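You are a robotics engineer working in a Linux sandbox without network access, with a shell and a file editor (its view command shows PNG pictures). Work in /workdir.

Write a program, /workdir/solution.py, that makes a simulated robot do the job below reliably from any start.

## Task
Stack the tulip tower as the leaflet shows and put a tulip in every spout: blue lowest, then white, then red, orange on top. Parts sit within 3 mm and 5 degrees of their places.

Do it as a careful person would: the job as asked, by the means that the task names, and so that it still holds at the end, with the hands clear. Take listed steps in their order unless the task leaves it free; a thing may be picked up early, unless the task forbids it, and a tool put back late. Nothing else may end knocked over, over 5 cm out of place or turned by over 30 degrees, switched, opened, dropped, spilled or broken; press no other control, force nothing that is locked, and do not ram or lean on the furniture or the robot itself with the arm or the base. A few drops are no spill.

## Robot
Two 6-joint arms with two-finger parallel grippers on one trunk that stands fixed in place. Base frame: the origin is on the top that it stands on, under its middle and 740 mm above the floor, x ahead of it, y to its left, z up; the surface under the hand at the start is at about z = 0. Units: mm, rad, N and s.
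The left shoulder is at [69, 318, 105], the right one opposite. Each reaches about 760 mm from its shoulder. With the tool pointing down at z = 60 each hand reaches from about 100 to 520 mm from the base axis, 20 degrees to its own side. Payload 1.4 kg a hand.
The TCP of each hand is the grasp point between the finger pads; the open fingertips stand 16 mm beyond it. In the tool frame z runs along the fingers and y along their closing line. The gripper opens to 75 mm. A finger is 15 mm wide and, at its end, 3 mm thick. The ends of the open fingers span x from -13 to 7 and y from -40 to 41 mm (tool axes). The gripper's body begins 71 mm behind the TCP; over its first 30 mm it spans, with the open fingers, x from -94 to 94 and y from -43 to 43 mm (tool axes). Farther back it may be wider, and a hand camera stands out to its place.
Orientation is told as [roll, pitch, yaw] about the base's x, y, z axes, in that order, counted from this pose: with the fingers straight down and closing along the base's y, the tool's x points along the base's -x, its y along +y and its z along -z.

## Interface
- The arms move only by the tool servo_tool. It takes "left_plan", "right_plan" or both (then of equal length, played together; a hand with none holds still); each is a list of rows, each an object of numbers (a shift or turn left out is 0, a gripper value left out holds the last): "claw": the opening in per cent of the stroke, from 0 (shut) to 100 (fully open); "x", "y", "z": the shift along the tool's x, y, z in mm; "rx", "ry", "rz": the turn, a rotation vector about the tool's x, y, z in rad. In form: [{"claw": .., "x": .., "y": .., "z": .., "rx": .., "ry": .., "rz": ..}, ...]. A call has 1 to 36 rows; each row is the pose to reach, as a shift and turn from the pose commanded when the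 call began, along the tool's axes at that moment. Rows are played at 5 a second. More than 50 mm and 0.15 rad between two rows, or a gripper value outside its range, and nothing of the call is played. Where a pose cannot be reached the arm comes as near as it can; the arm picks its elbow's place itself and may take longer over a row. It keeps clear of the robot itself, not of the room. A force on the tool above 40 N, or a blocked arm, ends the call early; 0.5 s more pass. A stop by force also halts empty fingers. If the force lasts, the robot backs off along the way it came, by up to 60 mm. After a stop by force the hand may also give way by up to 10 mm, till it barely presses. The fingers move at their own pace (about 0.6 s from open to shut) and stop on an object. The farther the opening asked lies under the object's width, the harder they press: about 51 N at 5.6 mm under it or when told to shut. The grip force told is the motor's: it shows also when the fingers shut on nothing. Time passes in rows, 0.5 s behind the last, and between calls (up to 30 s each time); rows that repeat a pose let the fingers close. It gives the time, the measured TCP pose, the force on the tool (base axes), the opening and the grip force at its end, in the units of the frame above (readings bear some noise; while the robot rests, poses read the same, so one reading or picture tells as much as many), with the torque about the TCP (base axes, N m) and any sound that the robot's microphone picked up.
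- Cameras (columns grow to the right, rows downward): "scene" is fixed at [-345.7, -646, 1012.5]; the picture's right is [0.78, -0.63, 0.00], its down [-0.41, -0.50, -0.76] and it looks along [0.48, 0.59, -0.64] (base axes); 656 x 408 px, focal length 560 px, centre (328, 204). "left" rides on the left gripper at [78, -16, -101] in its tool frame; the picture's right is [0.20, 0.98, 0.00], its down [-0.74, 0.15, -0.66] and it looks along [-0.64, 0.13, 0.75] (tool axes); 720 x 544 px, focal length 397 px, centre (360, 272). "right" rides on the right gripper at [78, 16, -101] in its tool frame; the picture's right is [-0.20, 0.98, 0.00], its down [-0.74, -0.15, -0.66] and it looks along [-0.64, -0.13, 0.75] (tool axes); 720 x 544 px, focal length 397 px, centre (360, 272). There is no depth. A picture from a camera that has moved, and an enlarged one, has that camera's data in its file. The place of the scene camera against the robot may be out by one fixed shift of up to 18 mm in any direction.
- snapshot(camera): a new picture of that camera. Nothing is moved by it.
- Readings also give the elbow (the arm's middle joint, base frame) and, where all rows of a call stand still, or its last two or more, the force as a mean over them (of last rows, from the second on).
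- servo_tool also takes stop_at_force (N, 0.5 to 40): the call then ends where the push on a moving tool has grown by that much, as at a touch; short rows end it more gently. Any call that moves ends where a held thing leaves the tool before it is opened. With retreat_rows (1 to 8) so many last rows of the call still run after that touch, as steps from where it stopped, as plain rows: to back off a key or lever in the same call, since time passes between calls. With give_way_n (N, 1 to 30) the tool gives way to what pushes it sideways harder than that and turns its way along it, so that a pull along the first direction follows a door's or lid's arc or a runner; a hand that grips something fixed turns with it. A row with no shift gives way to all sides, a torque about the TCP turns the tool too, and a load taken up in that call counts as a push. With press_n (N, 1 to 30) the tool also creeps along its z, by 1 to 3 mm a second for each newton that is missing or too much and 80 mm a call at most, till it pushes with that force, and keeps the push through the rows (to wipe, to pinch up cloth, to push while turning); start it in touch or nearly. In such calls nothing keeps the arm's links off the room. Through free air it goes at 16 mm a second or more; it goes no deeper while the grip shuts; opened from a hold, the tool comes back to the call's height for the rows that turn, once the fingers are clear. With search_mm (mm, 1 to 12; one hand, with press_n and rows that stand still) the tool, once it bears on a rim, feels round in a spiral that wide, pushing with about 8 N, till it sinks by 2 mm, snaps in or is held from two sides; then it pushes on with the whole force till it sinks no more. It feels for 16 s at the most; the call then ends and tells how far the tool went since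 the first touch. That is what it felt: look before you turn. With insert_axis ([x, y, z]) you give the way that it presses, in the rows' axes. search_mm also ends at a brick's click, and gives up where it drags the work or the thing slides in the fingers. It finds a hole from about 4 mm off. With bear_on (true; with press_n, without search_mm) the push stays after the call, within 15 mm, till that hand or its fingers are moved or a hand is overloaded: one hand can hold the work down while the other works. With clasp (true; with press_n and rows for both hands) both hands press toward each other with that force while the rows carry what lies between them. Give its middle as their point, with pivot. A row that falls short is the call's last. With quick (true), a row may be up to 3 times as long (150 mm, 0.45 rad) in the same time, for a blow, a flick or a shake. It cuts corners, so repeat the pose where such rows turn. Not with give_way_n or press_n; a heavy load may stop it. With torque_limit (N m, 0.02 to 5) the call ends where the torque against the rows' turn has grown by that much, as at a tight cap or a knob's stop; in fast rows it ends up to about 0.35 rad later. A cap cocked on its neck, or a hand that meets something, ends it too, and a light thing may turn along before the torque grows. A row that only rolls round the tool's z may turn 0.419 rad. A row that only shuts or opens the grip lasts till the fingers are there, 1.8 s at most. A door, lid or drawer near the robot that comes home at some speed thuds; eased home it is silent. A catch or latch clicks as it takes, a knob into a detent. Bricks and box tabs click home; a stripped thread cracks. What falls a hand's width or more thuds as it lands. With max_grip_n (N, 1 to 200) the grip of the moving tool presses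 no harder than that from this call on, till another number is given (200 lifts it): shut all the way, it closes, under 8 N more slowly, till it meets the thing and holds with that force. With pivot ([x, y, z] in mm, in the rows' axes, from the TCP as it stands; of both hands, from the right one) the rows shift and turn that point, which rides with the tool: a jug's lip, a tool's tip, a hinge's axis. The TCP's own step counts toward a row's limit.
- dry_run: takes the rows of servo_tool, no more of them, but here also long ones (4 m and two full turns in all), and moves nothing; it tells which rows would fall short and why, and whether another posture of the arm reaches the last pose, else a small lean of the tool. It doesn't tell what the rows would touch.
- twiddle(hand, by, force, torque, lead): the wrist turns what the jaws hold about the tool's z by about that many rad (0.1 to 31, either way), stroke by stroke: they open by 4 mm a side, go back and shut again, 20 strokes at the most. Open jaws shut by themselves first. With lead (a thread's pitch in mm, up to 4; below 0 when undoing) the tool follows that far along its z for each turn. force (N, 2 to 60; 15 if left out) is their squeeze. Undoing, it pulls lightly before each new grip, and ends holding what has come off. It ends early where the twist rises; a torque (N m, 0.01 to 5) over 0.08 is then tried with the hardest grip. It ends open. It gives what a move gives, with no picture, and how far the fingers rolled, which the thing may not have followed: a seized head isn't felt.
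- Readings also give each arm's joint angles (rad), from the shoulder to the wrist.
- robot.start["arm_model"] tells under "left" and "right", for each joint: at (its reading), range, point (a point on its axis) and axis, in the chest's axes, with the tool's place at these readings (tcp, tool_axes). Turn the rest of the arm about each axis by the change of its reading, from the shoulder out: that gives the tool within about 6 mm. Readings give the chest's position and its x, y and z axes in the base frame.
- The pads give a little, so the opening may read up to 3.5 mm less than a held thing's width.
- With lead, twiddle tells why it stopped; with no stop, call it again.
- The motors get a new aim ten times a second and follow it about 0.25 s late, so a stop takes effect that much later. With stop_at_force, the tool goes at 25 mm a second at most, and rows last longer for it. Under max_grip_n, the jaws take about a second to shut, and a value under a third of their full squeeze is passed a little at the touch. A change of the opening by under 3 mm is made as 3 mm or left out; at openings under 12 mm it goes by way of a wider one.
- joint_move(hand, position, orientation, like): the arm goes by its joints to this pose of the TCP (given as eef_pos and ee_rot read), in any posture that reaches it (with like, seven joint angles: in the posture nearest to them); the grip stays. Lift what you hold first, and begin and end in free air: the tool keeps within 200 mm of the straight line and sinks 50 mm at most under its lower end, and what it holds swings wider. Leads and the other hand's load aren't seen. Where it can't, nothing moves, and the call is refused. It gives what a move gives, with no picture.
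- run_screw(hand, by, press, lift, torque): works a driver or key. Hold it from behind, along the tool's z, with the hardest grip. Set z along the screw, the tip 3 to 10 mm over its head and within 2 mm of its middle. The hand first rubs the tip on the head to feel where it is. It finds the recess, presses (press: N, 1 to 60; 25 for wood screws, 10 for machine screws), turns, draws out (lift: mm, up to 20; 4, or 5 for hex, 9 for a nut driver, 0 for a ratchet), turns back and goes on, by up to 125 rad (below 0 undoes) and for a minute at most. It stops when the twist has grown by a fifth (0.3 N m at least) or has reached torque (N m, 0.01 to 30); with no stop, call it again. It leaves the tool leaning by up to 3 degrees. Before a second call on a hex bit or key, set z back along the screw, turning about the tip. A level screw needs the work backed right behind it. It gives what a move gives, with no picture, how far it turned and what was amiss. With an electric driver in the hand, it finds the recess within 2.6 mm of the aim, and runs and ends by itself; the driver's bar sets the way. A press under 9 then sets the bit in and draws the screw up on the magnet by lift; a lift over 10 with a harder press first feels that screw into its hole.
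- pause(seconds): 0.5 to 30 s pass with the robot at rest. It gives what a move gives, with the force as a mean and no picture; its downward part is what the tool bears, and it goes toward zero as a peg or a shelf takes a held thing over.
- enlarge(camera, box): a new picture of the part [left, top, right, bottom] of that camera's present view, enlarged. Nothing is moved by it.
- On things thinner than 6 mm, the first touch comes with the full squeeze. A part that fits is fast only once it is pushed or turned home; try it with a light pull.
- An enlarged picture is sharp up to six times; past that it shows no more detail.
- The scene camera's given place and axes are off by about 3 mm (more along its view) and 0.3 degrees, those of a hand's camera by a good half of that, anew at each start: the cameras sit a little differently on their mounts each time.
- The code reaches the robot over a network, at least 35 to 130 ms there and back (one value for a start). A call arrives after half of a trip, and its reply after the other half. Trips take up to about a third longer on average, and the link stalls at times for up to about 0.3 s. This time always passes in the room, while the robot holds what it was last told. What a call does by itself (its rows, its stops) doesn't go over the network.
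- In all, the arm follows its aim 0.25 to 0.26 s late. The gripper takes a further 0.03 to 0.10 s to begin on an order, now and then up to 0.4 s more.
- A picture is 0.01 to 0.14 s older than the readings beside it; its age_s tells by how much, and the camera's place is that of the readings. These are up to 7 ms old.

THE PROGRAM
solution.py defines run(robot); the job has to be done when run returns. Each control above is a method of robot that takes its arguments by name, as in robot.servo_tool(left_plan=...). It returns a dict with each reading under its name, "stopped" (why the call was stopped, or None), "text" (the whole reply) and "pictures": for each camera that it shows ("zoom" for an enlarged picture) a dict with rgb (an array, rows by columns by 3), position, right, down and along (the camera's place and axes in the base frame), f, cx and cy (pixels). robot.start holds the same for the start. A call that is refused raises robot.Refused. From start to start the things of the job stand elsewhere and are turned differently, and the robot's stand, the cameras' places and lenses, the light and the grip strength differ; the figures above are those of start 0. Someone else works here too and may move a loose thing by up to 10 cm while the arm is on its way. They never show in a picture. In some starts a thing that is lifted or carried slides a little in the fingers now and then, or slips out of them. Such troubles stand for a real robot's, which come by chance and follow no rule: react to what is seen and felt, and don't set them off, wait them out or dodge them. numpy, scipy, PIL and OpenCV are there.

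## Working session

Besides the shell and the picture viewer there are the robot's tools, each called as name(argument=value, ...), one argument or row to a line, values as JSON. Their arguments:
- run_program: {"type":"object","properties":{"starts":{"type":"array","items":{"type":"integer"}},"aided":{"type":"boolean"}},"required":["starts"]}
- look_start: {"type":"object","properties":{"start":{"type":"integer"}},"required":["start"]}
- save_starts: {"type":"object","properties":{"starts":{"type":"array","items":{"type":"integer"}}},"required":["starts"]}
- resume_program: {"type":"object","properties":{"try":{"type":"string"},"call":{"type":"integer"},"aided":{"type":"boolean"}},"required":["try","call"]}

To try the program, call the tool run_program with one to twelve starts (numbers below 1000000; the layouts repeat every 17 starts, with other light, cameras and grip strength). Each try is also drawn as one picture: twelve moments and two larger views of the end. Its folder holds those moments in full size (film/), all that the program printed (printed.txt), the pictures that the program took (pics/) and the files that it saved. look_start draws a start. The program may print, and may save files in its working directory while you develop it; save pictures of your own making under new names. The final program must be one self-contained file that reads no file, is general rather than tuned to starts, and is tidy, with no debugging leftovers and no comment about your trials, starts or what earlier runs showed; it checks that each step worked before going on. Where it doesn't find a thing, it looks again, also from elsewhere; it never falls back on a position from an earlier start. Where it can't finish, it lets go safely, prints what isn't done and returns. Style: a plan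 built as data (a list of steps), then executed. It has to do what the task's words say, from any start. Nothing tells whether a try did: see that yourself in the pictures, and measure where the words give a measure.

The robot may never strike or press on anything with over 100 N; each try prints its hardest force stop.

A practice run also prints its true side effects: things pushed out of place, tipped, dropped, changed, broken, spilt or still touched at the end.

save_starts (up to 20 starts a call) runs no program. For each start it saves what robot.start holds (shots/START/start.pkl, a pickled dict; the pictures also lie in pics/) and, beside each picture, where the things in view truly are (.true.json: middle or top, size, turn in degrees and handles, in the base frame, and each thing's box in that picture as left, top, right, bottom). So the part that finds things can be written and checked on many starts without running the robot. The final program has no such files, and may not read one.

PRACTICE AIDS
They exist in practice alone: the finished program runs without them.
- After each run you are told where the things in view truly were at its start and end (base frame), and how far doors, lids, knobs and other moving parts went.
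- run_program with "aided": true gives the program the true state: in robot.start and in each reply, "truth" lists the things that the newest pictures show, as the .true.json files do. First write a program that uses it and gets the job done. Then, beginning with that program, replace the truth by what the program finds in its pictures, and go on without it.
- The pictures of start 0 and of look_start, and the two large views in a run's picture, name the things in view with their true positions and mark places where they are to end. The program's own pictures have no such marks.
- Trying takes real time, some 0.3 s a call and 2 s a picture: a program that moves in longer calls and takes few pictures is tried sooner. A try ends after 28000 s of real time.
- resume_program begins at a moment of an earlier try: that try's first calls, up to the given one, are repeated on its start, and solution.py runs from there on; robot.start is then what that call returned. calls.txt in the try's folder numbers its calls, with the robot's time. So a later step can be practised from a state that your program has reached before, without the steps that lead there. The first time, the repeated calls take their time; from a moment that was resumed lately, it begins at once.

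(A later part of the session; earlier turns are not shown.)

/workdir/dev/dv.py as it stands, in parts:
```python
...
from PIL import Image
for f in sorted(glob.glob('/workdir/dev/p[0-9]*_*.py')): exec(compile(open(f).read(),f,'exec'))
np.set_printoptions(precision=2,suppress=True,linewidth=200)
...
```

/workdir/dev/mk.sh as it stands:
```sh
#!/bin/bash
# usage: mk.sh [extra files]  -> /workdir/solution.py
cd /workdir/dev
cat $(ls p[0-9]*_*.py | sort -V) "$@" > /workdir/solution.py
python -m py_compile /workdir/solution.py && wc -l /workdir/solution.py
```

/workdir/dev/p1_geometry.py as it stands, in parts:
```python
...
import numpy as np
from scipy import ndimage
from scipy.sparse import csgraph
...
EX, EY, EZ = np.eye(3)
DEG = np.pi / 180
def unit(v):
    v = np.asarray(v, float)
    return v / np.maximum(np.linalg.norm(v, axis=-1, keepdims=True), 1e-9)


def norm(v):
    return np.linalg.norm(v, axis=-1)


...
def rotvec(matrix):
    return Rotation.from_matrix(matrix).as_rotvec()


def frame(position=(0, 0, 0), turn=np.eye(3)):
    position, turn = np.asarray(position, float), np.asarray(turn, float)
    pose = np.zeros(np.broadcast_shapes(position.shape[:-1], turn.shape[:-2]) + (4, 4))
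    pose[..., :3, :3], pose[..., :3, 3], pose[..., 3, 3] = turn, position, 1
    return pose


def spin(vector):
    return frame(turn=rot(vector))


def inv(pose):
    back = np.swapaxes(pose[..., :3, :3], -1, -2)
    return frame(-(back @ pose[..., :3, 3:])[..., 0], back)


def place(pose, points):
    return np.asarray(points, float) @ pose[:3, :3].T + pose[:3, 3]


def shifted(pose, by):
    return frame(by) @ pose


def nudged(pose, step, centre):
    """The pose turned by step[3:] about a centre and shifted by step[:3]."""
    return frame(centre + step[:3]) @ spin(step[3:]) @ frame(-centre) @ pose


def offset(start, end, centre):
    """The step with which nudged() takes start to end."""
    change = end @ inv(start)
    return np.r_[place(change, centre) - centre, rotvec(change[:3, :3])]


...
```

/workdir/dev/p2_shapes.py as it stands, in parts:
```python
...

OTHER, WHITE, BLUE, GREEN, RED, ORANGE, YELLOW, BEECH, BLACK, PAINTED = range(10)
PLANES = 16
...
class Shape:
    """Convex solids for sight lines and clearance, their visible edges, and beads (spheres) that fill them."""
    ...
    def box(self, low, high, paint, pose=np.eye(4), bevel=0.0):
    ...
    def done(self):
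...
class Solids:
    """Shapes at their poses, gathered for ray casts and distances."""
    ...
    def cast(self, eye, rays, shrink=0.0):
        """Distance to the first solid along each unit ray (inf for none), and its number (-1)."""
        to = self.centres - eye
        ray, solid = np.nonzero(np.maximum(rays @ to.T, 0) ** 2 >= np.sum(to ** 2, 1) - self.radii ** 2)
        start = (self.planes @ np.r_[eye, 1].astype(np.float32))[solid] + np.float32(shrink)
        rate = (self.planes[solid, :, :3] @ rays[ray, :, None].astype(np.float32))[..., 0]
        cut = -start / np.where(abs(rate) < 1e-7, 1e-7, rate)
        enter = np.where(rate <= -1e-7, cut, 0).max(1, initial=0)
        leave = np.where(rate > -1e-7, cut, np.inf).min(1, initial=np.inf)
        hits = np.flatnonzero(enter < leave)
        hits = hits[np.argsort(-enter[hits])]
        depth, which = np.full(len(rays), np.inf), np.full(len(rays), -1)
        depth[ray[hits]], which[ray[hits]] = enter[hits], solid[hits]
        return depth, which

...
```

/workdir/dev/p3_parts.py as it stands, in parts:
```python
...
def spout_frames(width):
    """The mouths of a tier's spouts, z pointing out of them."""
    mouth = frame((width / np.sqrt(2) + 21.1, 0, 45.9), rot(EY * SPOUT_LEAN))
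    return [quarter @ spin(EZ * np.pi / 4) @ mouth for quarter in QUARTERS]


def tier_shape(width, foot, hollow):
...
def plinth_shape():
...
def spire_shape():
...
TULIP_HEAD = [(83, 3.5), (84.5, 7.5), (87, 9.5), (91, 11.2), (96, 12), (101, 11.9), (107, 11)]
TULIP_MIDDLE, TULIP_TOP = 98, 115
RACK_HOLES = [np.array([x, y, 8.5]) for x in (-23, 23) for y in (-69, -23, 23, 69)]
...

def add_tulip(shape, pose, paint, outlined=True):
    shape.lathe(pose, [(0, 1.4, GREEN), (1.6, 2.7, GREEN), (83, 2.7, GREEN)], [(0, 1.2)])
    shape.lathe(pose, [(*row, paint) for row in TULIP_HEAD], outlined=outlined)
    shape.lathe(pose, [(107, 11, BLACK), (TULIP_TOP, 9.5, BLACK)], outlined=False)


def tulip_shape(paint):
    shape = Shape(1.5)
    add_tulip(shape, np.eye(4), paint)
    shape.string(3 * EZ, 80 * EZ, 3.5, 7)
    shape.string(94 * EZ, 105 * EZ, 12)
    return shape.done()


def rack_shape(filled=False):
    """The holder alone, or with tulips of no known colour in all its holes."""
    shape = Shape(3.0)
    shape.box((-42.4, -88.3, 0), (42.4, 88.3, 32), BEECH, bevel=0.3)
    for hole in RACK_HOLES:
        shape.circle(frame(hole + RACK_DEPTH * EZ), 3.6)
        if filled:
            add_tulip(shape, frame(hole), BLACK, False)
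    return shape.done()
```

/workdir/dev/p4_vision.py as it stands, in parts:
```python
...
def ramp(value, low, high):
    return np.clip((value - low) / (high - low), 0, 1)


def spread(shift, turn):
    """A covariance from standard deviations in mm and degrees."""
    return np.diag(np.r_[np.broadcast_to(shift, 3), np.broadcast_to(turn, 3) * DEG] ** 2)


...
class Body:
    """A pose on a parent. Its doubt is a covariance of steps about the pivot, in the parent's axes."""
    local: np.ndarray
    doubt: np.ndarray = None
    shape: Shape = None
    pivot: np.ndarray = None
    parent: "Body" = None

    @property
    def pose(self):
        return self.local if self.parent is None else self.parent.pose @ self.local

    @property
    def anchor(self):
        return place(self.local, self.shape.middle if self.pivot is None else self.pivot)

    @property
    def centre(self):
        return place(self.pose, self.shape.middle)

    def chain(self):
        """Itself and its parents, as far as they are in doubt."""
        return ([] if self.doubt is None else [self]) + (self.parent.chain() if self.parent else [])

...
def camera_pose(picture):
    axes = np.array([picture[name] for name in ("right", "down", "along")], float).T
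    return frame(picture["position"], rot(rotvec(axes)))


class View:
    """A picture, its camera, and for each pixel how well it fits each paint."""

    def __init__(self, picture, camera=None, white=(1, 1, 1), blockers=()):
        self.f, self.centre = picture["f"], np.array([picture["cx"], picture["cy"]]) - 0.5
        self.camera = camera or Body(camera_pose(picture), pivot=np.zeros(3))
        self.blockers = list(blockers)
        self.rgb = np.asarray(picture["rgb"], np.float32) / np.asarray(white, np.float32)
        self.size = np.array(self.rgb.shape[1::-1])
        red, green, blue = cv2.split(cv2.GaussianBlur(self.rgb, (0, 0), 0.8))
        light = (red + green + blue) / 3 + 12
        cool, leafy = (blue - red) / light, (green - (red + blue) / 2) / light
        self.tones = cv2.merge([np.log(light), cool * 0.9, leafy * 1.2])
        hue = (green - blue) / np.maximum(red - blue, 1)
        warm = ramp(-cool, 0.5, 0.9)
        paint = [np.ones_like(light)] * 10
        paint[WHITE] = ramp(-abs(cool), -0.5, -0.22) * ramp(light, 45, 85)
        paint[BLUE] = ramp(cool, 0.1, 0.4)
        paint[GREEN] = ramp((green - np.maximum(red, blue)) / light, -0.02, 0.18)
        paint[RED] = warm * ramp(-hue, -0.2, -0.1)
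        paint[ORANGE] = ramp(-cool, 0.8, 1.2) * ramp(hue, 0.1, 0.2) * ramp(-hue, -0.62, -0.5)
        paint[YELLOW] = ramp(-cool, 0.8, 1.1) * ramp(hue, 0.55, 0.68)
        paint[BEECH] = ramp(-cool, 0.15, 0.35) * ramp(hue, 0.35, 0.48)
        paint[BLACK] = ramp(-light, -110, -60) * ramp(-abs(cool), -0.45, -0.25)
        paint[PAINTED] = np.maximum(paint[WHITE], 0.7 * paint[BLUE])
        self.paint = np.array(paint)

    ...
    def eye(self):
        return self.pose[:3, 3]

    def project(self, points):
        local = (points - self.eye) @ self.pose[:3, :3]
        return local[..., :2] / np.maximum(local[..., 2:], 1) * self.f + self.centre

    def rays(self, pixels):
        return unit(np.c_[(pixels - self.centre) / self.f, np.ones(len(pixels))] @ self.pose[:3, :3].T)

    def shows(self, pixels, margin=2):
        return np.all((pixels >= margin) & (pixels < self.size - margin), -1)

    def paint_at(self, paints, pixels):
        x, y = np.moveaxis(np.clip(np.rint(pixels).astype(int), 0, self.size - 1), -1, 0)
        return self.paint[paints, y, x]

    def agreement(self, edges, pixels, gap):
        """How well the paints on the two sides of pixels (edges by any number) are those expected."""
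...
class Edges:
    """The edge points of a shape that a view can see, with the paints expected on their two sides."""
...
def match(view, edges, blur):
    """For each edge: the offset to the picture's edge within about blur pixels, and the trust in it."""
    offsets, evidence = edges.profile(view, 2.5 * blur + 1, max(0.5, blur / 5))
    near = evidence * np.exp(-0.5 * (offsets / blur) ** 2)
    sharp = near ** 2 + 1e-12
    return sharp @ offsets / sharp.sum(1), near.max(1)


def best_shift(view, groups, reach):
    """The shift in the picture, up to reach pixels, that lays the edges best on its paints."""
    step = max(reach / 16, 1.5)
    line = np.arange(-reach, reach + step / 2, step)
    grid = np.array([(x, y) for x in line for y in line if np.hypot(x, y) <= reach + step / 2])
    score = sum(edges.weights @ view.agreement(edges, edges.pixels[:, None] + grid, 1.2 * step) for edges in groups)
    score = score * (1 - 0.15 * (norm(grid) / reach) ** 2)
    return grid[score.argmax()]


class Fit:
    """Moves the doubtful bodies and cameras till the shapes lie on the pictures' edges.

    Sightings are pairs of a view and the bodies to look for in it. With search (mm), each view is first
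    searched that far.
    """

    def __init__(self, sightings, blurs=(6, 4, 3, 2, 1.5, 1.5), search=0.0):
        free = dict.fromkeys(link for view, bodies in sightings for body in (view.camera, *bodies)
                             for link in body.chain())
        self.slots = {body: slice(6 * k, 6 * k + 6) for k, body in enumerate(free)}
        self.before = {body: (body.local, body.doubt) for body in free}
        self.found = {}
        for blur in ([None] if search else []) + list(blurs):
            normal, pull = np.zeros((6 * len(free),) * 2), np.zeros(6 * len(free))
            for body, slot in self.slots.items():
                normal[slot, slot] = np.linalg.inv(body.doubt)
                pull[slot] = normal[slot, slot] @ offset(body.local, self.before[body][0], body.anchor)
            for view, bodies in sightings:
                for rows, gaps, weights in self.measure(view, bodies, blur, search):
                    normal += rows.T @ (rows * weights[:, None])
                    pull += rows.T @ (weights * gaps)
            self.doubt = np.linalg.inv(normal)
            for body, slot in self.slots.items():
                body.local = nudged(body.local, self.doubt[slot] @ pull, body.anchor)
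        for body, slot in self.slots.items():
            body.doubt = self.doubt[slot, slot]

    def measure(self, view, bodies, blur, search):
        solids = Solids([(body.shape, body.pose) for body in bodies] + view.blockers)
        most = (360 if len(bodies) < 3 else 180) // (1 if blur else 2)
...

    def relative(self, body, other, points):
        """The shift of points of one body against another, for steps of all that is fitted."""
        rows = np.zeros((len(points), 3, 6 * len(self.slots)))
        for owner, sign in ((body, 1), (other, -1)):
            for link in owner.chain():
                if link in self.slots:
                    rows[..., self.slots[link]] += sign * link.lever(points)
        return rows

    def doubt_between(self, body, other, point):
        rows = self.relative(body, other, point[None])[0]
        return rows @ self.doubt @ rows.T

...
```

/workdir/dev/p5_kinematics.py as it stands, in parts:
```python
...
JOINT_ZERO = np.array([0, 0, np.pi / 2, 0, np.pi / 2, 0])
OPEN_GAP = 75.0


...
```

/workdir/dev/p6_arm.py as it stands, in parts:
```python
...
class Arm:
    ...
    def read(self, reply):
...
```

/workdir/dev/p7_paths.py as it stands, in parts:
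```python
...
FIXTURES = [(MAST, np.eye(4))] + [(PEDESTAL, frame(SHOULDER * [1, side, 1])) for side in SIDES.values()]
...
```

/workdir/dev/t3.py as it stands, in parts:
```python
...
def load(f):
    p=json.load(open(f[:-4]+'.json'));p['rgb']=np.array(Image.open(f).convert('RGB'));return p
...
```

```bash
cd /workdir/dev; python - <<'E'
s=open('p2_shapes.py').read()
s=s.replace("OTHER, WHITE, BLUE, GREEN, RED, ORANGE, YELLOW, BEECH, BLACK, PAINTED = range(10)","OTHER, WHITE, BLUE, GREEN, RED, ORANGE, YELLOW, BEECH, BLACK, PAINTED, BLOSSOM = range(11)")
s=s.replace("hits = np.flatnonzero(enter < leave)","hits = np.flatnonzero((enter > 0) & (enter < leave))")
open('p2_shapes.py','w').write(s)

s=open('p3_parts.py').read()
s=s.replace("add_tulip(shape, frame(hole), BLACK, False)","add_tulip(shape, frame(hole), BLOSSOM)")
s=s.replace("def add_tulip(shape, pose, paint, outlined=True):","def add_tulip(shape, pose, paint):").replace("for row in TULIP_HEAD], outlined=outlined)","for row in TULIP_HEAD])")
s+='''

def leaflet_shape():
    shape = Shape(8.0)
    shape.box((0, -202, 0), (1.5, 202, 305), WHITE, spin(EY * 0.52), 0)
    shape.box((2, -202, 0), (150, 202, 1.5), OTHER, bevel=None)
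    return shape.done()


def resting_poses(shape, balance):
    """The poses in which a shape can lie on the table, tipped about its y; balance is the height of its weight."""
    outline = shape.vertices[:, [0, 2]]
    hull, poses = ConvexHull(outline), []
    for (x, z, depth), ends in zip(hull.equations, hull.simplices):
        first, second = (outline[ends] - (0, balance)) @ (z, -x)
        if first * second < 0 and x > -1e-6 and abs(first - second) > 15:
            turn = spin(EY * np.arctan2(x, -z))
            poses.append(shifted(turn, -place(turn, shape.middle) * (1, 1, 0) - depth * EZ))
    return sorted(poses, key=lambda pose: -pose[2, 2])


@dataclass(eq=False)
class Kind:
    """What a thing looks like, how it can lie, where to take it, and the seats that it offers to others."""
    name: str
    shape: Shape
    telltales: tuple
    turns: int = 4
    rests: list = field(default_factory=lambda: [np.eye(4)])
    width: float = 0.0
    hold: float = 0.0
    seats: dict = field(default_factory=dict)

    @property
    def is_tulip(self):
        return self.turns > 4

    @property
    def opening(self):
        return min(self.width + (15 if self.is_tulip else 22), OPEN_GAP)


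def tier_kind(name, width, foot, hollow):
    shape = tier_shape(width, foot, hollow)
    seats = {"top": [frame(50.8 * EZ)], "spout": [mouth @ frame(-SPOUT_DEPTH * EZ) for mouth in spout_frames(width)]}
    return Kind(name, shape, (BLUE, WHITE), 4, resting_poses(shape, 31), width, 40, seats)


def tulip_kind(name, paint):
    shape = tulip_shape(paint)
    return Kind(name, shape, (paint, GREEN), 24, resting_poses(shape, 82), 23, TULIP_MIDDLE)


OPEN_GAP = 75.0
SPOUT_DEPTH = 30.0
PLINTH = Kind("plinth", plinth_shape(), (BLUE, WHITE), seats={"top": [frame(51.8 * EZ)]})
LARGE = tier_kind("large tier", 58, 44, 40.8)
MEDIUM = tier_kind("medium tier", 50, 39.3, 33.5)
SMALL = tier_kind("small tier", 42, 32, 27)
SPIRE = Kind("spire", spire_shape(), (BLUE, WHITE), 4, resting_poses(spire_shape(), 24), 33.3, 25,
             {"spout": [frame((70 - SPOUT_DEPTH) * EZ)]})
TULIPS = {paint: tulip_kind(name + " tulip", paint) for paint, name in
          ((BLUE, "blue"), (WHITE, "white"), (RED, "red"), (ORANGE, "orange"), (YELLOW, "yellow"))}
SOME_TULIP = tulip_kind("tulip", BLOSSOM)
RACK = Kind("holder", rack_shape(), (BEECH, BEECH), 2, seats={"hole": [frame(hole) for hole in RACK_HOLES]})
FULL_RACK = Kind("holder", rack_shape(filled=True), (RED, YELLOW), 2)
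LEAFLET = Kind("leaflet", leaflet_shape(), (WHITE, WHITE), 1)
'''
open('p3_parts.py','w').write(s)
s=open('p5_kinematics.py').read()
s=s.replace("OPEN_GAP = 75.0\n","")
open('p5_kinematics.py','w').write(s)

s=open('p4_vision.py').read()
a=s.index('class View:');b=s.index('        red, green, blue = cv2')
s=s[:a]+'''class Lens:
    """How a camera's picture maps the room."""

    def __init__(self, name, picture, camera):
        self.name, self.camera = name, camera
        self.f, self.centre = picture["f"], np.array([picture["cx"], picture["cy"]]) - 0.5
        self.size = np.array(np.shape(picture["rgb"])[1::-1])
@@LENS@@
    def scale(self, points):
        """Pixels to a mm."""
        return self.f / norm(points - self.eye)

    def sees(self, points, solids, depth=0.0):
        """Which points lie in the picture with nothing before them, or nothing nearer than depth."""
        free = solids.cast(self.eye, unit(points - self.eye))[0] > norm(points - self.eye) - depth
        return free & self.shows(self.project(points))


class View(Lens):
    """A picture, and for each pixel how well it fits each paint."""

    def __init__(self, name, picture, camera):
        super().__init__(name, picture, camera)
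        self.rgb = np.asarray(picture["rgb"], np.float32)
'''+s[b:]
a=s.index('\n    @property\n    def pose(self):\n        return self.camera.pose');b=s.index('\n    def paint_at')
lens=s[a:b];s=s[:a]+s[b:];s=s.replace('@@LENS@@',lens)
s=s.replace("paint = [np.ones_like(light)] * 10","paint = [np.ones_like(light)] * 11")
s=s.replace("        self.paint = np.array(paint)","        paint[BLOSSOM] = np.max([paint[k] for k in TULIPS], 0)\n        self.paint = np.array(paint)")
a=s.index('def best_shift');b=s.index('    def relative(')
s=s[:a]+'''def best_shift(view, groups, reach):
    """The shift in the picture, up to reach pixels, that lays the edges best on its paints, and how well."""
    step = max(reach / 14, 1.2)
    line = np.arange(-int(reach / step), int(reach / step) + 1) * step
    grid = np.stack(np.meshgrid(line, line), -1).reshape(-1, 2)
    grid = grid[norm(grid) <= reach]
    score = sum(edges.weights @ view.agreement(edges, edges.pixels[:, None] + grid, 1.2 * step) for edges in groups)
    best = np.argmax(score * (1 - 0.15 * (norm(grid) / reach) ** 2))
    return grid[best], score[best] / (sum(edges.weights.sum() for edges in groups) + 5)


def solids_of(bodies):
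    return Solids((body.shape, body.pose) for body in bodies)


class Fit:
    """Moves the doubtful bodies and cameras till the shapes lie on the pictures' edges.

    Sightings are pairs of a view and bodies that are sought in it together, as far off as the doubt allows.
    Others are bodies that may hide them.
    """

    def __init__(self, sightings, others, blurs=(0, 6, 4, 3, 2, 1.5, 1.5)):
        sought = [body for _, bodies in sightings for body in bodies]
        free = dict.fromkeys(link for body in sought + [view.camera for view, _ in sightings] for link in body.chain())
        self.slots = {body: slice(6 * k, 6 * k + 6) for k, body in enumerate(free)}
        self.before = {body: (body.local, body.doubt) for body in free}
        self.found = {}
        if not free:
            return
        self.doubt = linalg.block_diag(*[body.doubt for body in free])
        known = np.linalg.inv(self.doubt)
        for blur in blurs:
            normal = known.copy()
            pull = known @ np.concatenate([offset(body.local, self.before[body][0], body.anchor) for body in free])
            solids = solids_of(dict.fromkeys(sought + list(others)))
            for view, bodies in sightings:
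                for rows, gaps, weights in self.measure(view, bodies, solids, blur):
                    normal += rows.T @ (rows * weights[:, None])
                    pull += rows.T @ (weights * gaps)
            self.doubt = np.linalg.inv(normal)
            for body, slot in self.slots.items():
                body.local = nudged(body.local, self.doubt[slot] @ pull, body.anchor)
        for body, slot in self.slots.items():
            body.doubt = self.doubt[slot, slot]

    def measure(self, view, bodies, solids, blur):
        """Rows of the least squares problem; without blur, from a search for all the bodies at once."""
        most = (360 if len(bodies) < 3 else 160) // (1 if blur else 2)
        near = [body for body in bodies
                if view.shows(view.project(body.centre), -body.shape.reach * view.scale(body.centre))]
        groups = {body: Edges(view, body.shape, body.pose, solids, most) for body in near}
        groups = {body: edges for body, edges in groups.items() if len(edges.points)}
        self.found.update({(view, body): (0, 0) for body in bodies})
        if groups and not blur:
            body = max(groups, key=lambda body: len(groups[body].points))
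            across = np.eye(3) - np.outer(*[unit(body.centre - view.eye)] * 2)
            doubt = np.linalg.eigvalsh(across @ self.doubt_between(body, view.camera, body.centre) @ across)[-1]
            shift, _ = best_shift(view, groups.values(), min(3 + 3 * np.sqrt(doubt), 70) * groups[body].scale)
        for body, edges in groups.items():
            gaps, trust = match(view, edges, blur) if blur else (edges.normals @ shift, 1.0)
            expected = edges.weights * view.shows(edges.pixels)
            self.found[view, body] = expected.sum(), np.sum(expected * trust)
            rows = (edges.pull(view)[:, None] @ self.relative(body, view.camera, edges.points))[:, 0]
            yield rows, gaps, expected * trust / (2 + (0.5 * edges.scale) ** 2 + ((blur or 8) - 1.5) ** 2)

'''+s[b:]
open('p4_vision.py','w').write(s)
s=open('p1_geometry.py').read()
s=s.replace("from scipy import ndimage","from scipy import linalg, ndimage")
open('p1_geometry.py','w').write(s)
E
cat > p4b_finding.py <<'E'


# ---------------------------------------------------------------- vision: finding things on the table

@dataclass(eq=False)
class Thing(Body):
    """A body of a kind. If it is seated, seat is its proper pose on the parent."""
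    kind: Kind = None
    seat: np.ndarray = None
    play: np.ndarray = None


def standing(kind, pose, shift=2.0, turn=1.0):
    """A thing that rests on the table."""
    upright = abs(pose[2, 2]) > 0.99
    doubt = spread((shift, shift, 0.3 if upright else 1.5), (0.1, 0.1, turn) if upright else (2, 2, turn))
    if kind is LEAFLET:
        doubt += spread((0, 0, 2), (0.3, 1.5, 0))
    return Thing(pose, doubt, kind.shape, kind=kind, play=spread((0.6, 0.6, 0.2), (0.06, 0.06, 0.3)))


def leads(view, kind, spots, known):
    """The spots at which a kind's telltale paints show outside the known bodies, best first and well apart."""
    mask = np.zeros(view.size[::-1], np.uint8)
    for body in known:
        for corners in body.shape.corners:
            points = place(body.pose, corners)
            if ((points - view.eye) @ view.pose[:3, 2]).min() > 5:
                cv2.fillConvexPoly(mask, cv2.convexHull(np.rint(view.project(points)).astype(np.int32)), 1)
    mask = cv2.dilate(mask, np.ones((5, 5), np.uint8))
    points = spots + EZ * {FULL_RACK: 100, LEAFLET: 130}.get(kind, 12 if kind.is_tulip else 30)
    points = points[view.shows(view.project(points))]
    pixels, strength = view.project(points), 1.0
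    for paint, share in itertools.product(kind.telltales, (0.35, 0.7)):
        half = share * kind.shape.reach * view.scale(points)[:, None]
        (x0, y0), (x1, y1) = (np.clip(np.rint(pixels + way * half), 0, view.size).astype(int).T for way in (-1, 1))
        total = cv2.integral(view.paint[paint] * (1 - mask))
        strength = strength * np.maximum(total[y1, x1] - total[y0, x1] - total[y1, x0] + total[y0, x0], 0) / (
            4 * half[:, 0] ** 2)
    strength, found = np.atleast_1d(strength) ** 0.25, []
    while len(points) and strength.max() > 0.012 and len(found) < 8:
        found.append((strength.max(), points[strength.argmax()] * (1, 1, 0)))
        strength = strength * (norm(points - points[strength.argmax()]) > max(0.8 * kind.shape.reach, 50))
    return found


def guesses(view, kind, spot, rests):
    """Poses of a kind near a spot, each with how well it lies on the picture's paints."""
    for rest in rests:
        whole = 360 // kind.turns if abs(rest[2, 2]) > 0.99 else 360
        for yaw in np.arange(-30, 31, 10) if kind is LEAFLET else np.arange(0, whole, 15):
            pose = spin(EZ * yaw * DEG) @ rest
            middle = spot + place(pose, kind.shape.middle) * EZ
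            pose = shifted(pose, middle - place(pose, kind.shape.middle))
            edges = Edges(view, kind.shape, pose, Solids([(kind.shape, pose)]), 110)
            if len(edges.points):
                shift, score = best_shift(view, [edges], max(42, 0.55 * kind.shape.reach) * edges.scale)
                ray = view.rays(view.project(middle[None]) + shift)[0]
                if ray[2] < -0.1:
                    yield score, shifted(pose, view.eye + ray * (middle - view.eye)[2] / ray[2] - middle)


def recognise(view, kinds, spot, known, fallen):
    """The thing of one of the kinds that fits best near a spot, and the share of its edges that show."""
    camera, view.camera = view.camera, Body(view.pose)
    results = [(0, None)]
    for kind in kinds:
        options = guesses(view, kind, spot, kind.rests if fallen else kind.rests[:1])
        for _, pose in sorted(options, key=lambda option: -option[0])[:4 if fallen else 2]:
            thing = standing(kind, pose, 0.06 * kind.shape.reach, 8)
            fit = Fit([(view, [thing])], known, (0, 8, 6, 4, 3, 2, 1.5))
            results.append((fit.share() * ramp(fit.expected(), 20, 80), thing))
    view.camera = camera
    return max(results, key=lambda result: result[0])
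E
sed -i "s/glob.glob('\/workdir\/dev\/p\[0-9\]\*_\*.py'))/glob.glob('\/workdir\/dev\/p[0-9]*_*.py'),key=lambda f:f.replace('_','!'))/" dv.py
sed -i 's/cat \$(ls p\[0-9\]\*_\*.py | sort -V)/cat $(ls p[0-9]*_*.py | tr _ ! | LC_ALL=C sort | tr ! _)/' mk.sh
cat >> dv.py <<'E'
def loadpic(f):
    p=json.load(open(f[:-4]+'.json'));p['rgb']=np.array(Image.open(f).convert('RGB'));return p
def fixed(p,name='scene'): return View(name,p,Body(camera_pose(p)))
E
cat > t4.py <<'E'
from dv import *
for k in (LARGE,MEDIUM,SMALL,SPIRE,SOME_TULIP): print(k.name,[round(np.degrees(np.arccos(p[2,2]))) for p in k.rests],k.shape.reach)
spots=np.array([(x,y,0.) for x in range(80,720,15) for y in range(-600,760,15)])
known=[Body(p,shape=s) for s,p in FIXTURES]
for d in sorted(glob.glob('../runs/015_*')):
    s=d.split('start')[1];T=json.load(open(f'../shots/{s}/pics/000_scene.true.json'))['things']
    wide=fixed(loadpic(sorted(glob.glob(d+'/pics/*scene.png'))[-1]));tiles=[fixed(loadpic(f)) for f in sorted(glob.glob(d+'/pics/*zoom.png'))]
    kn=list(known);print('==',s)
    def tile(sp): return min(tiles,key=lambda v:np.max(abs(v.project(sp+30*EZ)-v.size/2)/v.size))
    for kinds,n in (([LEAFLET],1),([FULL_RACK],2),([PLINTH,LARGE,MEDIUM,SMALL,SPIRE],5)):
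        tried=[];got=0
        for it in range(n+3):
            L=[l for l in leads(wide,kinds[min(3,len(kinds)-1)],spots,kn) if all(norm(l[1]-t)>45 for t in tried)]
            if not L or got==n: break
            st,sp=L[0];tried.append(sp);t=time.time()
            sh,th=recognise(wide if kinds[0] is LEAFLET else tile(sp),kinds,sp,kn,False)
            near=min(T[:4],key=lambda x:norm(x['centre'][:2]-sp[:2]))
            print('  %.3f'%st,sp[:2],'%.2f'%sh,th and (th.kind.name,th.pose[:2,3].round(),round(np.degrees(rotvec(th.pose[:3,:3])[2]))),(near['name'][:9],near['centre'][:2],near['yaw']%90) if norm(near['centre'][:2]-sp[:2])<70 else '','%.1fs'%(time.time()-t))
            if sh>.35: kn.append(th);got+=1
E
export OMP_NUM_THREADS=1 OPENBLAS_NUM_THREADS=1; python t4.py 2>&1 | head -150
```

```text
large tier [0, 44, 180] 70.08166870112971
medium tier [0, 47, 180] 64.52007328314886
small tier [0, 48, 180] 58.97660065645437
spire [0, 90, 180] 38.475706621191506
tulip [85, 180] 58.27949896833363
== 0
  0.925 [ 710. -120.] 0.20 ('leaflet', array([ 753., -145.]), 1)  0.1s
  0.920 [710. 750.] 0.26 ('leaflet', array([747., 684.]), 1)  0.1s
  0.824 [710. 495.] 0.32 ('leaflet', array([744., 526.]), 0)  0.1s
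  0.802 [515. -60.] 0.39 ('leaflet', array([515.,  18.]), 5)  0.1s
  0.070 [260. 435.] 0.61 ('holder', array([258., 404.]), 120)  0.3s
  0.482 [140.  30.] 0.67 ('large tier', array([132.,  21.]), 8) ('large tow', [140.0, 34.0], 8.0) 1.0s
  0.469 [425. 210.] 0.65 ('medium tier', array([420., 205.]), -9) ('medium to', [432.0, 218.0], 81.0) 1.0s
  0.468 [290.  90.] 0.61 ('plinth', array([280., 137.]), 0)  1.0s
  0.422 [500. 345.] 0.69 ('small tier', array([500., 332.]), -11) ('small tow', [513.0, 347.0], 79.0) 1.0s
  0.239 [ 260. -120.] 0.09 ('spire', array([ 294., -142.]), 39)  1.0s
  0.180 [320. 240.] 0.63 ('spire', array([320., 246.]), 34) ('tower spi', [331.0, 260.0], 34.0) 1.2s
== 1
  0.954 [ 710. -135.] 0.63 ('leaflet', array([ 575., -126.]), 7)  0.1s
  0.064 [395. 330.] 0.52 ('holder', array([393., 321.]), 119)  0.3s
  0.044 [ 215. -390.] 0.35 ('holder', array([ 235., -377.]), 62)  0.3s
  0.428 [ 125. -105.] 0.52 ('large tier', array([ 125., -104.]), 55) ('large tow', [121.0, -124.0], 55.0) 1.1s
  0.397 [440. 135.] 0.63 ('medium tier', array([441., 144.]), -6) ('medium to', [445.0, 128.0], 84.0) 1.0s
  0.335 [290.   0.] 0.41 ('plinth', array([339., -31.]), 0)  1.0s
  0.137 [470. -75.] 0.52 ('spire', array([470., -79.]), 60) ('tower spi', [474.0, -99.0], 60.0) 1.1s
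  0.126 [215.  60.] 0.16 ('spire', array([237.,  72.]), 38) ('small tow', [199.0, 64.0], 20.0) 1.0s
== 2
  0.997 [710. 330.] 0.53 ('leaflet', array([533., 300.]), 2)  0.1s
  0.045 [230. -45.] 0.50 ('holder', array([238., -29.]), 96)  0.3s
  0.420 [440. 180.] 0.60 ('small tier', array([433., 183.]), 87) ('small tow', [438.0, 201.0], 87.0) 1.0s
  0.312 [185. 465.] 0.07 ('small tier', array([167., 470.]), 25) ('large tow', [151.0, 444.0], 30.0) 1.0s
  0.276 [230. 255.] 0.50 ('plinth', array([286., 281.]), 0)  1.0s
  0.239 [455. 555.] 0.33 ('medium tier', array([430., 548.]), 47) ('medium to', [435.0, 570.0], 47.0) 0.9s
  0.178 [290. 615.] 0.11 ('spire', array([277., 629.]), 48)  1.0s
  0.146 [185. 525.] 0.05 ('medium tier', array([165., 496.]), 3)  1.1s
  0.087 [140. 435.] 0.06 ('small tier', array([166., 469.]), 27) ('large tow', [151.0, 444.0], 30.0) 1.0s
  0.077 [140. 495.] 0.06 ('small tier', array([144., 507.]), 39) ('large tow', [151.0, 444.0], 30.0) 1.0s
== 22
  0.989 [710. 195.] 0.45 ('leaflet', array([564., 158.]), -2)  0.1s
  0.072 [260. 465.] 0.46 ('holder', array([243., 430.]), 106)  0.3s
  0.062 [ 380. -195.] 0.41 ('holder', array([ 387., -188.]), 100)  0.3s
  0.458 [320. -30.] 0.59 ('large tier', array([308., -27.]), 42) ('large tow', [315.0, -26.0], 42.0) 1.0s
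  0.413 [485. 480.] 0.58 ('medium tier', array([465., 473.]), 24) ('medium to', [476.0, 486.0], 24.0) 1.1s
  0.394 [290. 135.] 0.46 ('plinth', array([333., 146.]), 0)  1.1s
  0.373 [470. 300.] 0.60 ('small tier', array([453., 286.]), 13) ('small tow', [464.0, 295.0], 13.0) 1.1s
  0.163 [215. 135.] 0.50 ('spire', array([214., 134.]), 41) ('tower spi', [219.0, 138.0], 41.0) 1.2s
== 27
  0.815 [710.  60.] 0.44 ('leaflet', array([570.,  12.]), -5)  0.1s
  0.068 [455. 300.] 0.42 ('holder', array([437., 292.]), 119)  0.3s
  0.039 [ 380. -420.] 0.31 ('holder', array([ 383., -404.]), 98)  0.3s
  0.388 [455.  75.] 0.46 ('medium tier', array([443.,  85.]), 24) ('medium to', [449.0, 87.0], 24.0) 1.0s
  0.285 [290. -15.] 0.30 ('plinth', array([334., -50.]), 0)  1.0s
  0.229 [ 410. -510.] 0.14 ('spire', array([ 388., -493.]), 43)  1.0s
  0.226 [ 455. -450.] 0.14 ('spire', array([ 473., -471.]), 48)  1.0s
  0.182 [290. -75.] 0.31 ('plinth', array([334., -50.]), 0)  1.0s
  0.167 [ 380. -210.] 0.37 ('spire', array([ 363., -199.]), 60) ('tower spi', [369.0, -200.0], 61.0) 1.1s
  0.163 [ 485. -495.] 0.15 ('spire', array([ 474., -471.]), 48)  1.0s
  0.159 [170.  45.] 0.29 ('small tier', array([166.,  70.]), -4) ('small tow', [170.0, 71.0], 86.0) 0.9s
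== 28
  1.007 [710.  90.] 0.48 ('leaflet', array([546.,  65.]), -4)  0.1s
  0.090 [395. 405.] 0.43 ('holder', array([390., 385.]), 95)  0.3s
  0.065 [ 395. -225.] 0.38 ('holder', array([ 417., -220.]), 59)  0.3s
  0.449 [185. -45.] 0.58 ('large tier', array([182., -34.]), -4) ('large tow', [183.0, -41.0], 87.0) 1.1s
  0.447 [350. 210.] 0.60 ('medium tier', array([334., 197.]), 2) ('medium to', [339.0, 197.0], 2.0) 1.2s
  0.413 [170. 120.] 0.61 ('small tier', array([164., 122.]), 21) ('small tow', [163.0, 119.0], 21.0) 1.2s
  0.331 [290.  60.] 0.49 ('plinth', array([336.,  54.]), 0)  1.2s
  0.149 [455. -45.] 0.53 ('spire', array([448., -50.]), -12) ('tower spi', [457.0, -58.0], 78.0) 1.3s
== 3
  0.974 [710. 120.] 0.47 ('leaflet', array([606., 142.]), 1)  0.1s
  0.074 [365. 405.] 0.55 ('holder', array([359., 382.]), 102)  0.3s
  0.055 [ 365. -315.] 0.50 ('holder', array([ 344., -323.]), 61)  0.3s
  0.507 [ 95. 750.] 0.08 ('small tier', array([ 68., 754.]), 24)  1.1s
  0.435 [350. 225.] 0.62 ('medium tier', array([335., 223.]), 89) ('medium to', [328.0, 232.0], 89.0) 1.1s
  0.419 [155. 135.] 0.66 ('small tier', array([143., 133.]), 66) ('small tow', [136.0, 143.0], 65.0) 1.1s
  0.355 [305.  30.] 0.31 ('plinth', array([348.,  41.]), 0)  1.0s
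  0.282 [155. 750.] 0.08 ('plinth', array([158., 784.]), 62)  1.1s
  0.228 [290. -30.] 0.13 ('spire', array([300.,  12.]), 42)  1.0s
  0.194 [140. -75.] 0.15 ('small tier', array([145., -93.]), 58) ('large tow', [140.0, -95.0], 58.0) 1.0s
  0.183 [305.  90.] 0.20 ('spire', array([298.,  68.]), 67)  1.0s
== 38
  0.980 [710. 360.] 0.46 ('leaflet', array([575., 314.]), 7)  0.1s
  0.068 [320. 570.] 0.49 ('holder', array([308., 542.]), 94)  0.3s
  0.066 [290. -45.] 0.34 ('holder', array([274., -54.]), 61)  0.3s
  0.014 [200. -75.] 0.33 ('holder', array([234., -32.]), 61)  0.3s
  0.466 [335. 105.] 0.56 ('large tier', array([330.,  94.]), 1) ('large tow', [335.0, 100.0], 0.0) 1.0s
  0.425 [485. 270.] 0.56 ('medium tier', array([471., 266.]), 60) ('medium to', [479.0, 275.0], 59.0) 1.0s
  0.364 [305. 195.] 0.50 ('plinth', array([335., 241.]), 0)  1.0s
  0.342 [230. 420.] 0.57 ('small tier', array([218., 404.]), 16) ('small tow', [222.0, 417.0], 16.0) 1.1s
  0.163 [470.  90.] 0.40 ('spire', array([472.,  85.]), 70) ('tower spi', [479.0, 90.0], 79.0) 1.0s
== 6
  1.001 [710. -15.] 0.55 ('leaflet', array([524.,  49.]), -3)  0.1s
  0.048 [245. 465.] 0.51 ('holder', array([217., 459.]), 104)  0.3s
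  0.022 [ 380. -165.] 0.33 ('holder', array([ 385., -146.]), 92)  0.3s
  0.463 [425. 420.] 0.58 ('medium tier', array([426., 426.]), 13) ('medium to', [445.0, 408.0], 13.0) 0.9s
  0.461 [365. 630.] 0.61 ('small tier', array([368., 636.]), 38) ('small tow', [386.0, 622.0], 38.0) 0.9s
  0.371 [275. 195.] 0.49 ('plinth', array([322., 171.]), 0)  1.0s
  0.343 [170. 165.] 0.63 ('large tier', array([156., 190.]), 12) ('large tow', [172.0, 170.0], 13.0) 1.0s
  0.203 [ 455. -180.] 0.10 ('spire', array([ 470., -196.]), 17)  1.0s
  0.152 [ 410. -225.] 0.09 ('plinth', array([ 445., -223.]), 32)  0.9s
  0.090 [200.  60.] 0.20 ('spire', array([203.,  39.]), 23) ('tower spi', [219.0, 18.0], 21.0) 1.0s
  0.036 [ 410. -285.] 0.06 ('spire', array([ 416., -247.]), 42)  1.0s
== 7
  0.962 [530. 315.] 0.53 ('leaflet', array([420., 300.]), 9)  0.1s
  0.057 [215. 615.] 0.54 ('holder', array([195., 592.]), 83)  0.3s
  0.449 [125. 435.] 0.17 ('spire', array([119., 428.]), 0) ('small tow', [114.0, 457.0], 43.0) 0.9s
  0.389 [260. 450.] 0.43 ('medium tier', array([231., 455.]), 38) ('medium to', [229.0, 457.0], 39.0) 1.0s
  0.278 [200. 345.] 0.29 ('plinth', array([242., 299.]), 0)  0.9s
  0.230 [ 80. 465.] 0.22 ('spire', array([ 91., 454.]), 46) ('small tow', [114.0, 457.0], 43.0) 0.9s
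  0.201 [260. 345.] 0.29 ('plinth', array([242., 299.]), 0)  0.9s
  0.188 [  95. -120.] 0.24 ('spire', array([ 128., -142.]), 47) ('tower spi', [122.0, -141.0], 47.0) 1.0s
  0.184 [ 140. -150.] 0.24 ('spire', array([ 128., -142.]), 45) ('tower spi', [122.0, -141.0], 47.0) 0.9s
  0.175 [365. -75.] 0.09 ('small tier', array([363., -88.]), 61)  0.9s
== 8
  0.884 [ 650. -450.] 0.14 ('leaflet', array([ 490., -439.]), 4)  0.1s
  0.844 [635. 300.] 0.75 ('leaflet', array([537., 315.]), 1)  0.1s
  0.056 [230. 510.] 0.51 ('holder', array([220., 492.]), 71)  0.2s
  0.028 [230.  15.] 0.25 ('holder', array([224.,  19.]), 102)  0.2s
  0.642 [  80. -585.] 0.11 ('small tier', array([  65., -579.]), 49)  0.8s
  0.484 [425. 420.] 0.73 ('medium tier', array([427., 416.]), 8) ('medium to', [441.0, 420.0], 8.0) 1.0s
  0.474 [410.  90.] 0.67 ('large tier', array([401., 107.]), -9) ('large tow', [414.0, 108.0], 81.0) 0.9s
  0.440 [185. 285.] 0.72 ('small tier', array([187., 295.]), 74) ('small tow', [198.0, 298.0], 74.0) 1.0s
  0.411 [290. 225.] 0.74 ('plinth', array([327., 248.]), 0)  1.0s
  0.382 [ 215. -585.] 0.13 ('spire', array([ 214., -560.]), 20)  1.0s
  0.296 [230. -15.] 0.18 ('spire', array([226., -20.]), 75)  1.0s
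  0.262 [260.  30.] 0.17 ('spire', array([264.,  38.]), 79)  1.0s
== 9
  0.990 [695.  45.] 0.49 ('leaflet', array([504.,  55.]), -5)  0.1s
  0.071 [320. 525.] 0.63 ('holder', array([300., 503.]), 123)  0.3s
  0.049 [ 335. -195.] 0.44 ('holder', array([ 347., -186.]), 85)  0.3s
  0.474 [260. -45.] 0.74 ('large tier', array([259., -47.]), 54) ('large tow', [270.0, -49.0], 54.0) 1.0s
  0.452 [545. 420.] 0.73 ('medium tier', array([531., 420.]), 64) ('medium to', [544.0, 420.0], 64.0) 1.0s
  0.435 [320. 105.] 0.59 ('plinth', array([329., 151.]), 0)  1.1s
  0.416 [365. 345.] 0.66 ('small tier', array([360., 337.]), 73) ('small tow', [371.0, 337.0], 73.0) 1.1s
  0.384 [ 80. 600.] 0.10 ('spire', array([ 83., 622.]), 32)  1.2s
  0.260 [ 80. 540.] 0.10 ('spire', array([ 96., 564.]), 0)  1.1s
  0.184 [155. 210.] 0.62 ('spire', array([152., 217.]), 83) ('tower spi', [161.0, 216.0], 84.0) 1.1s
```

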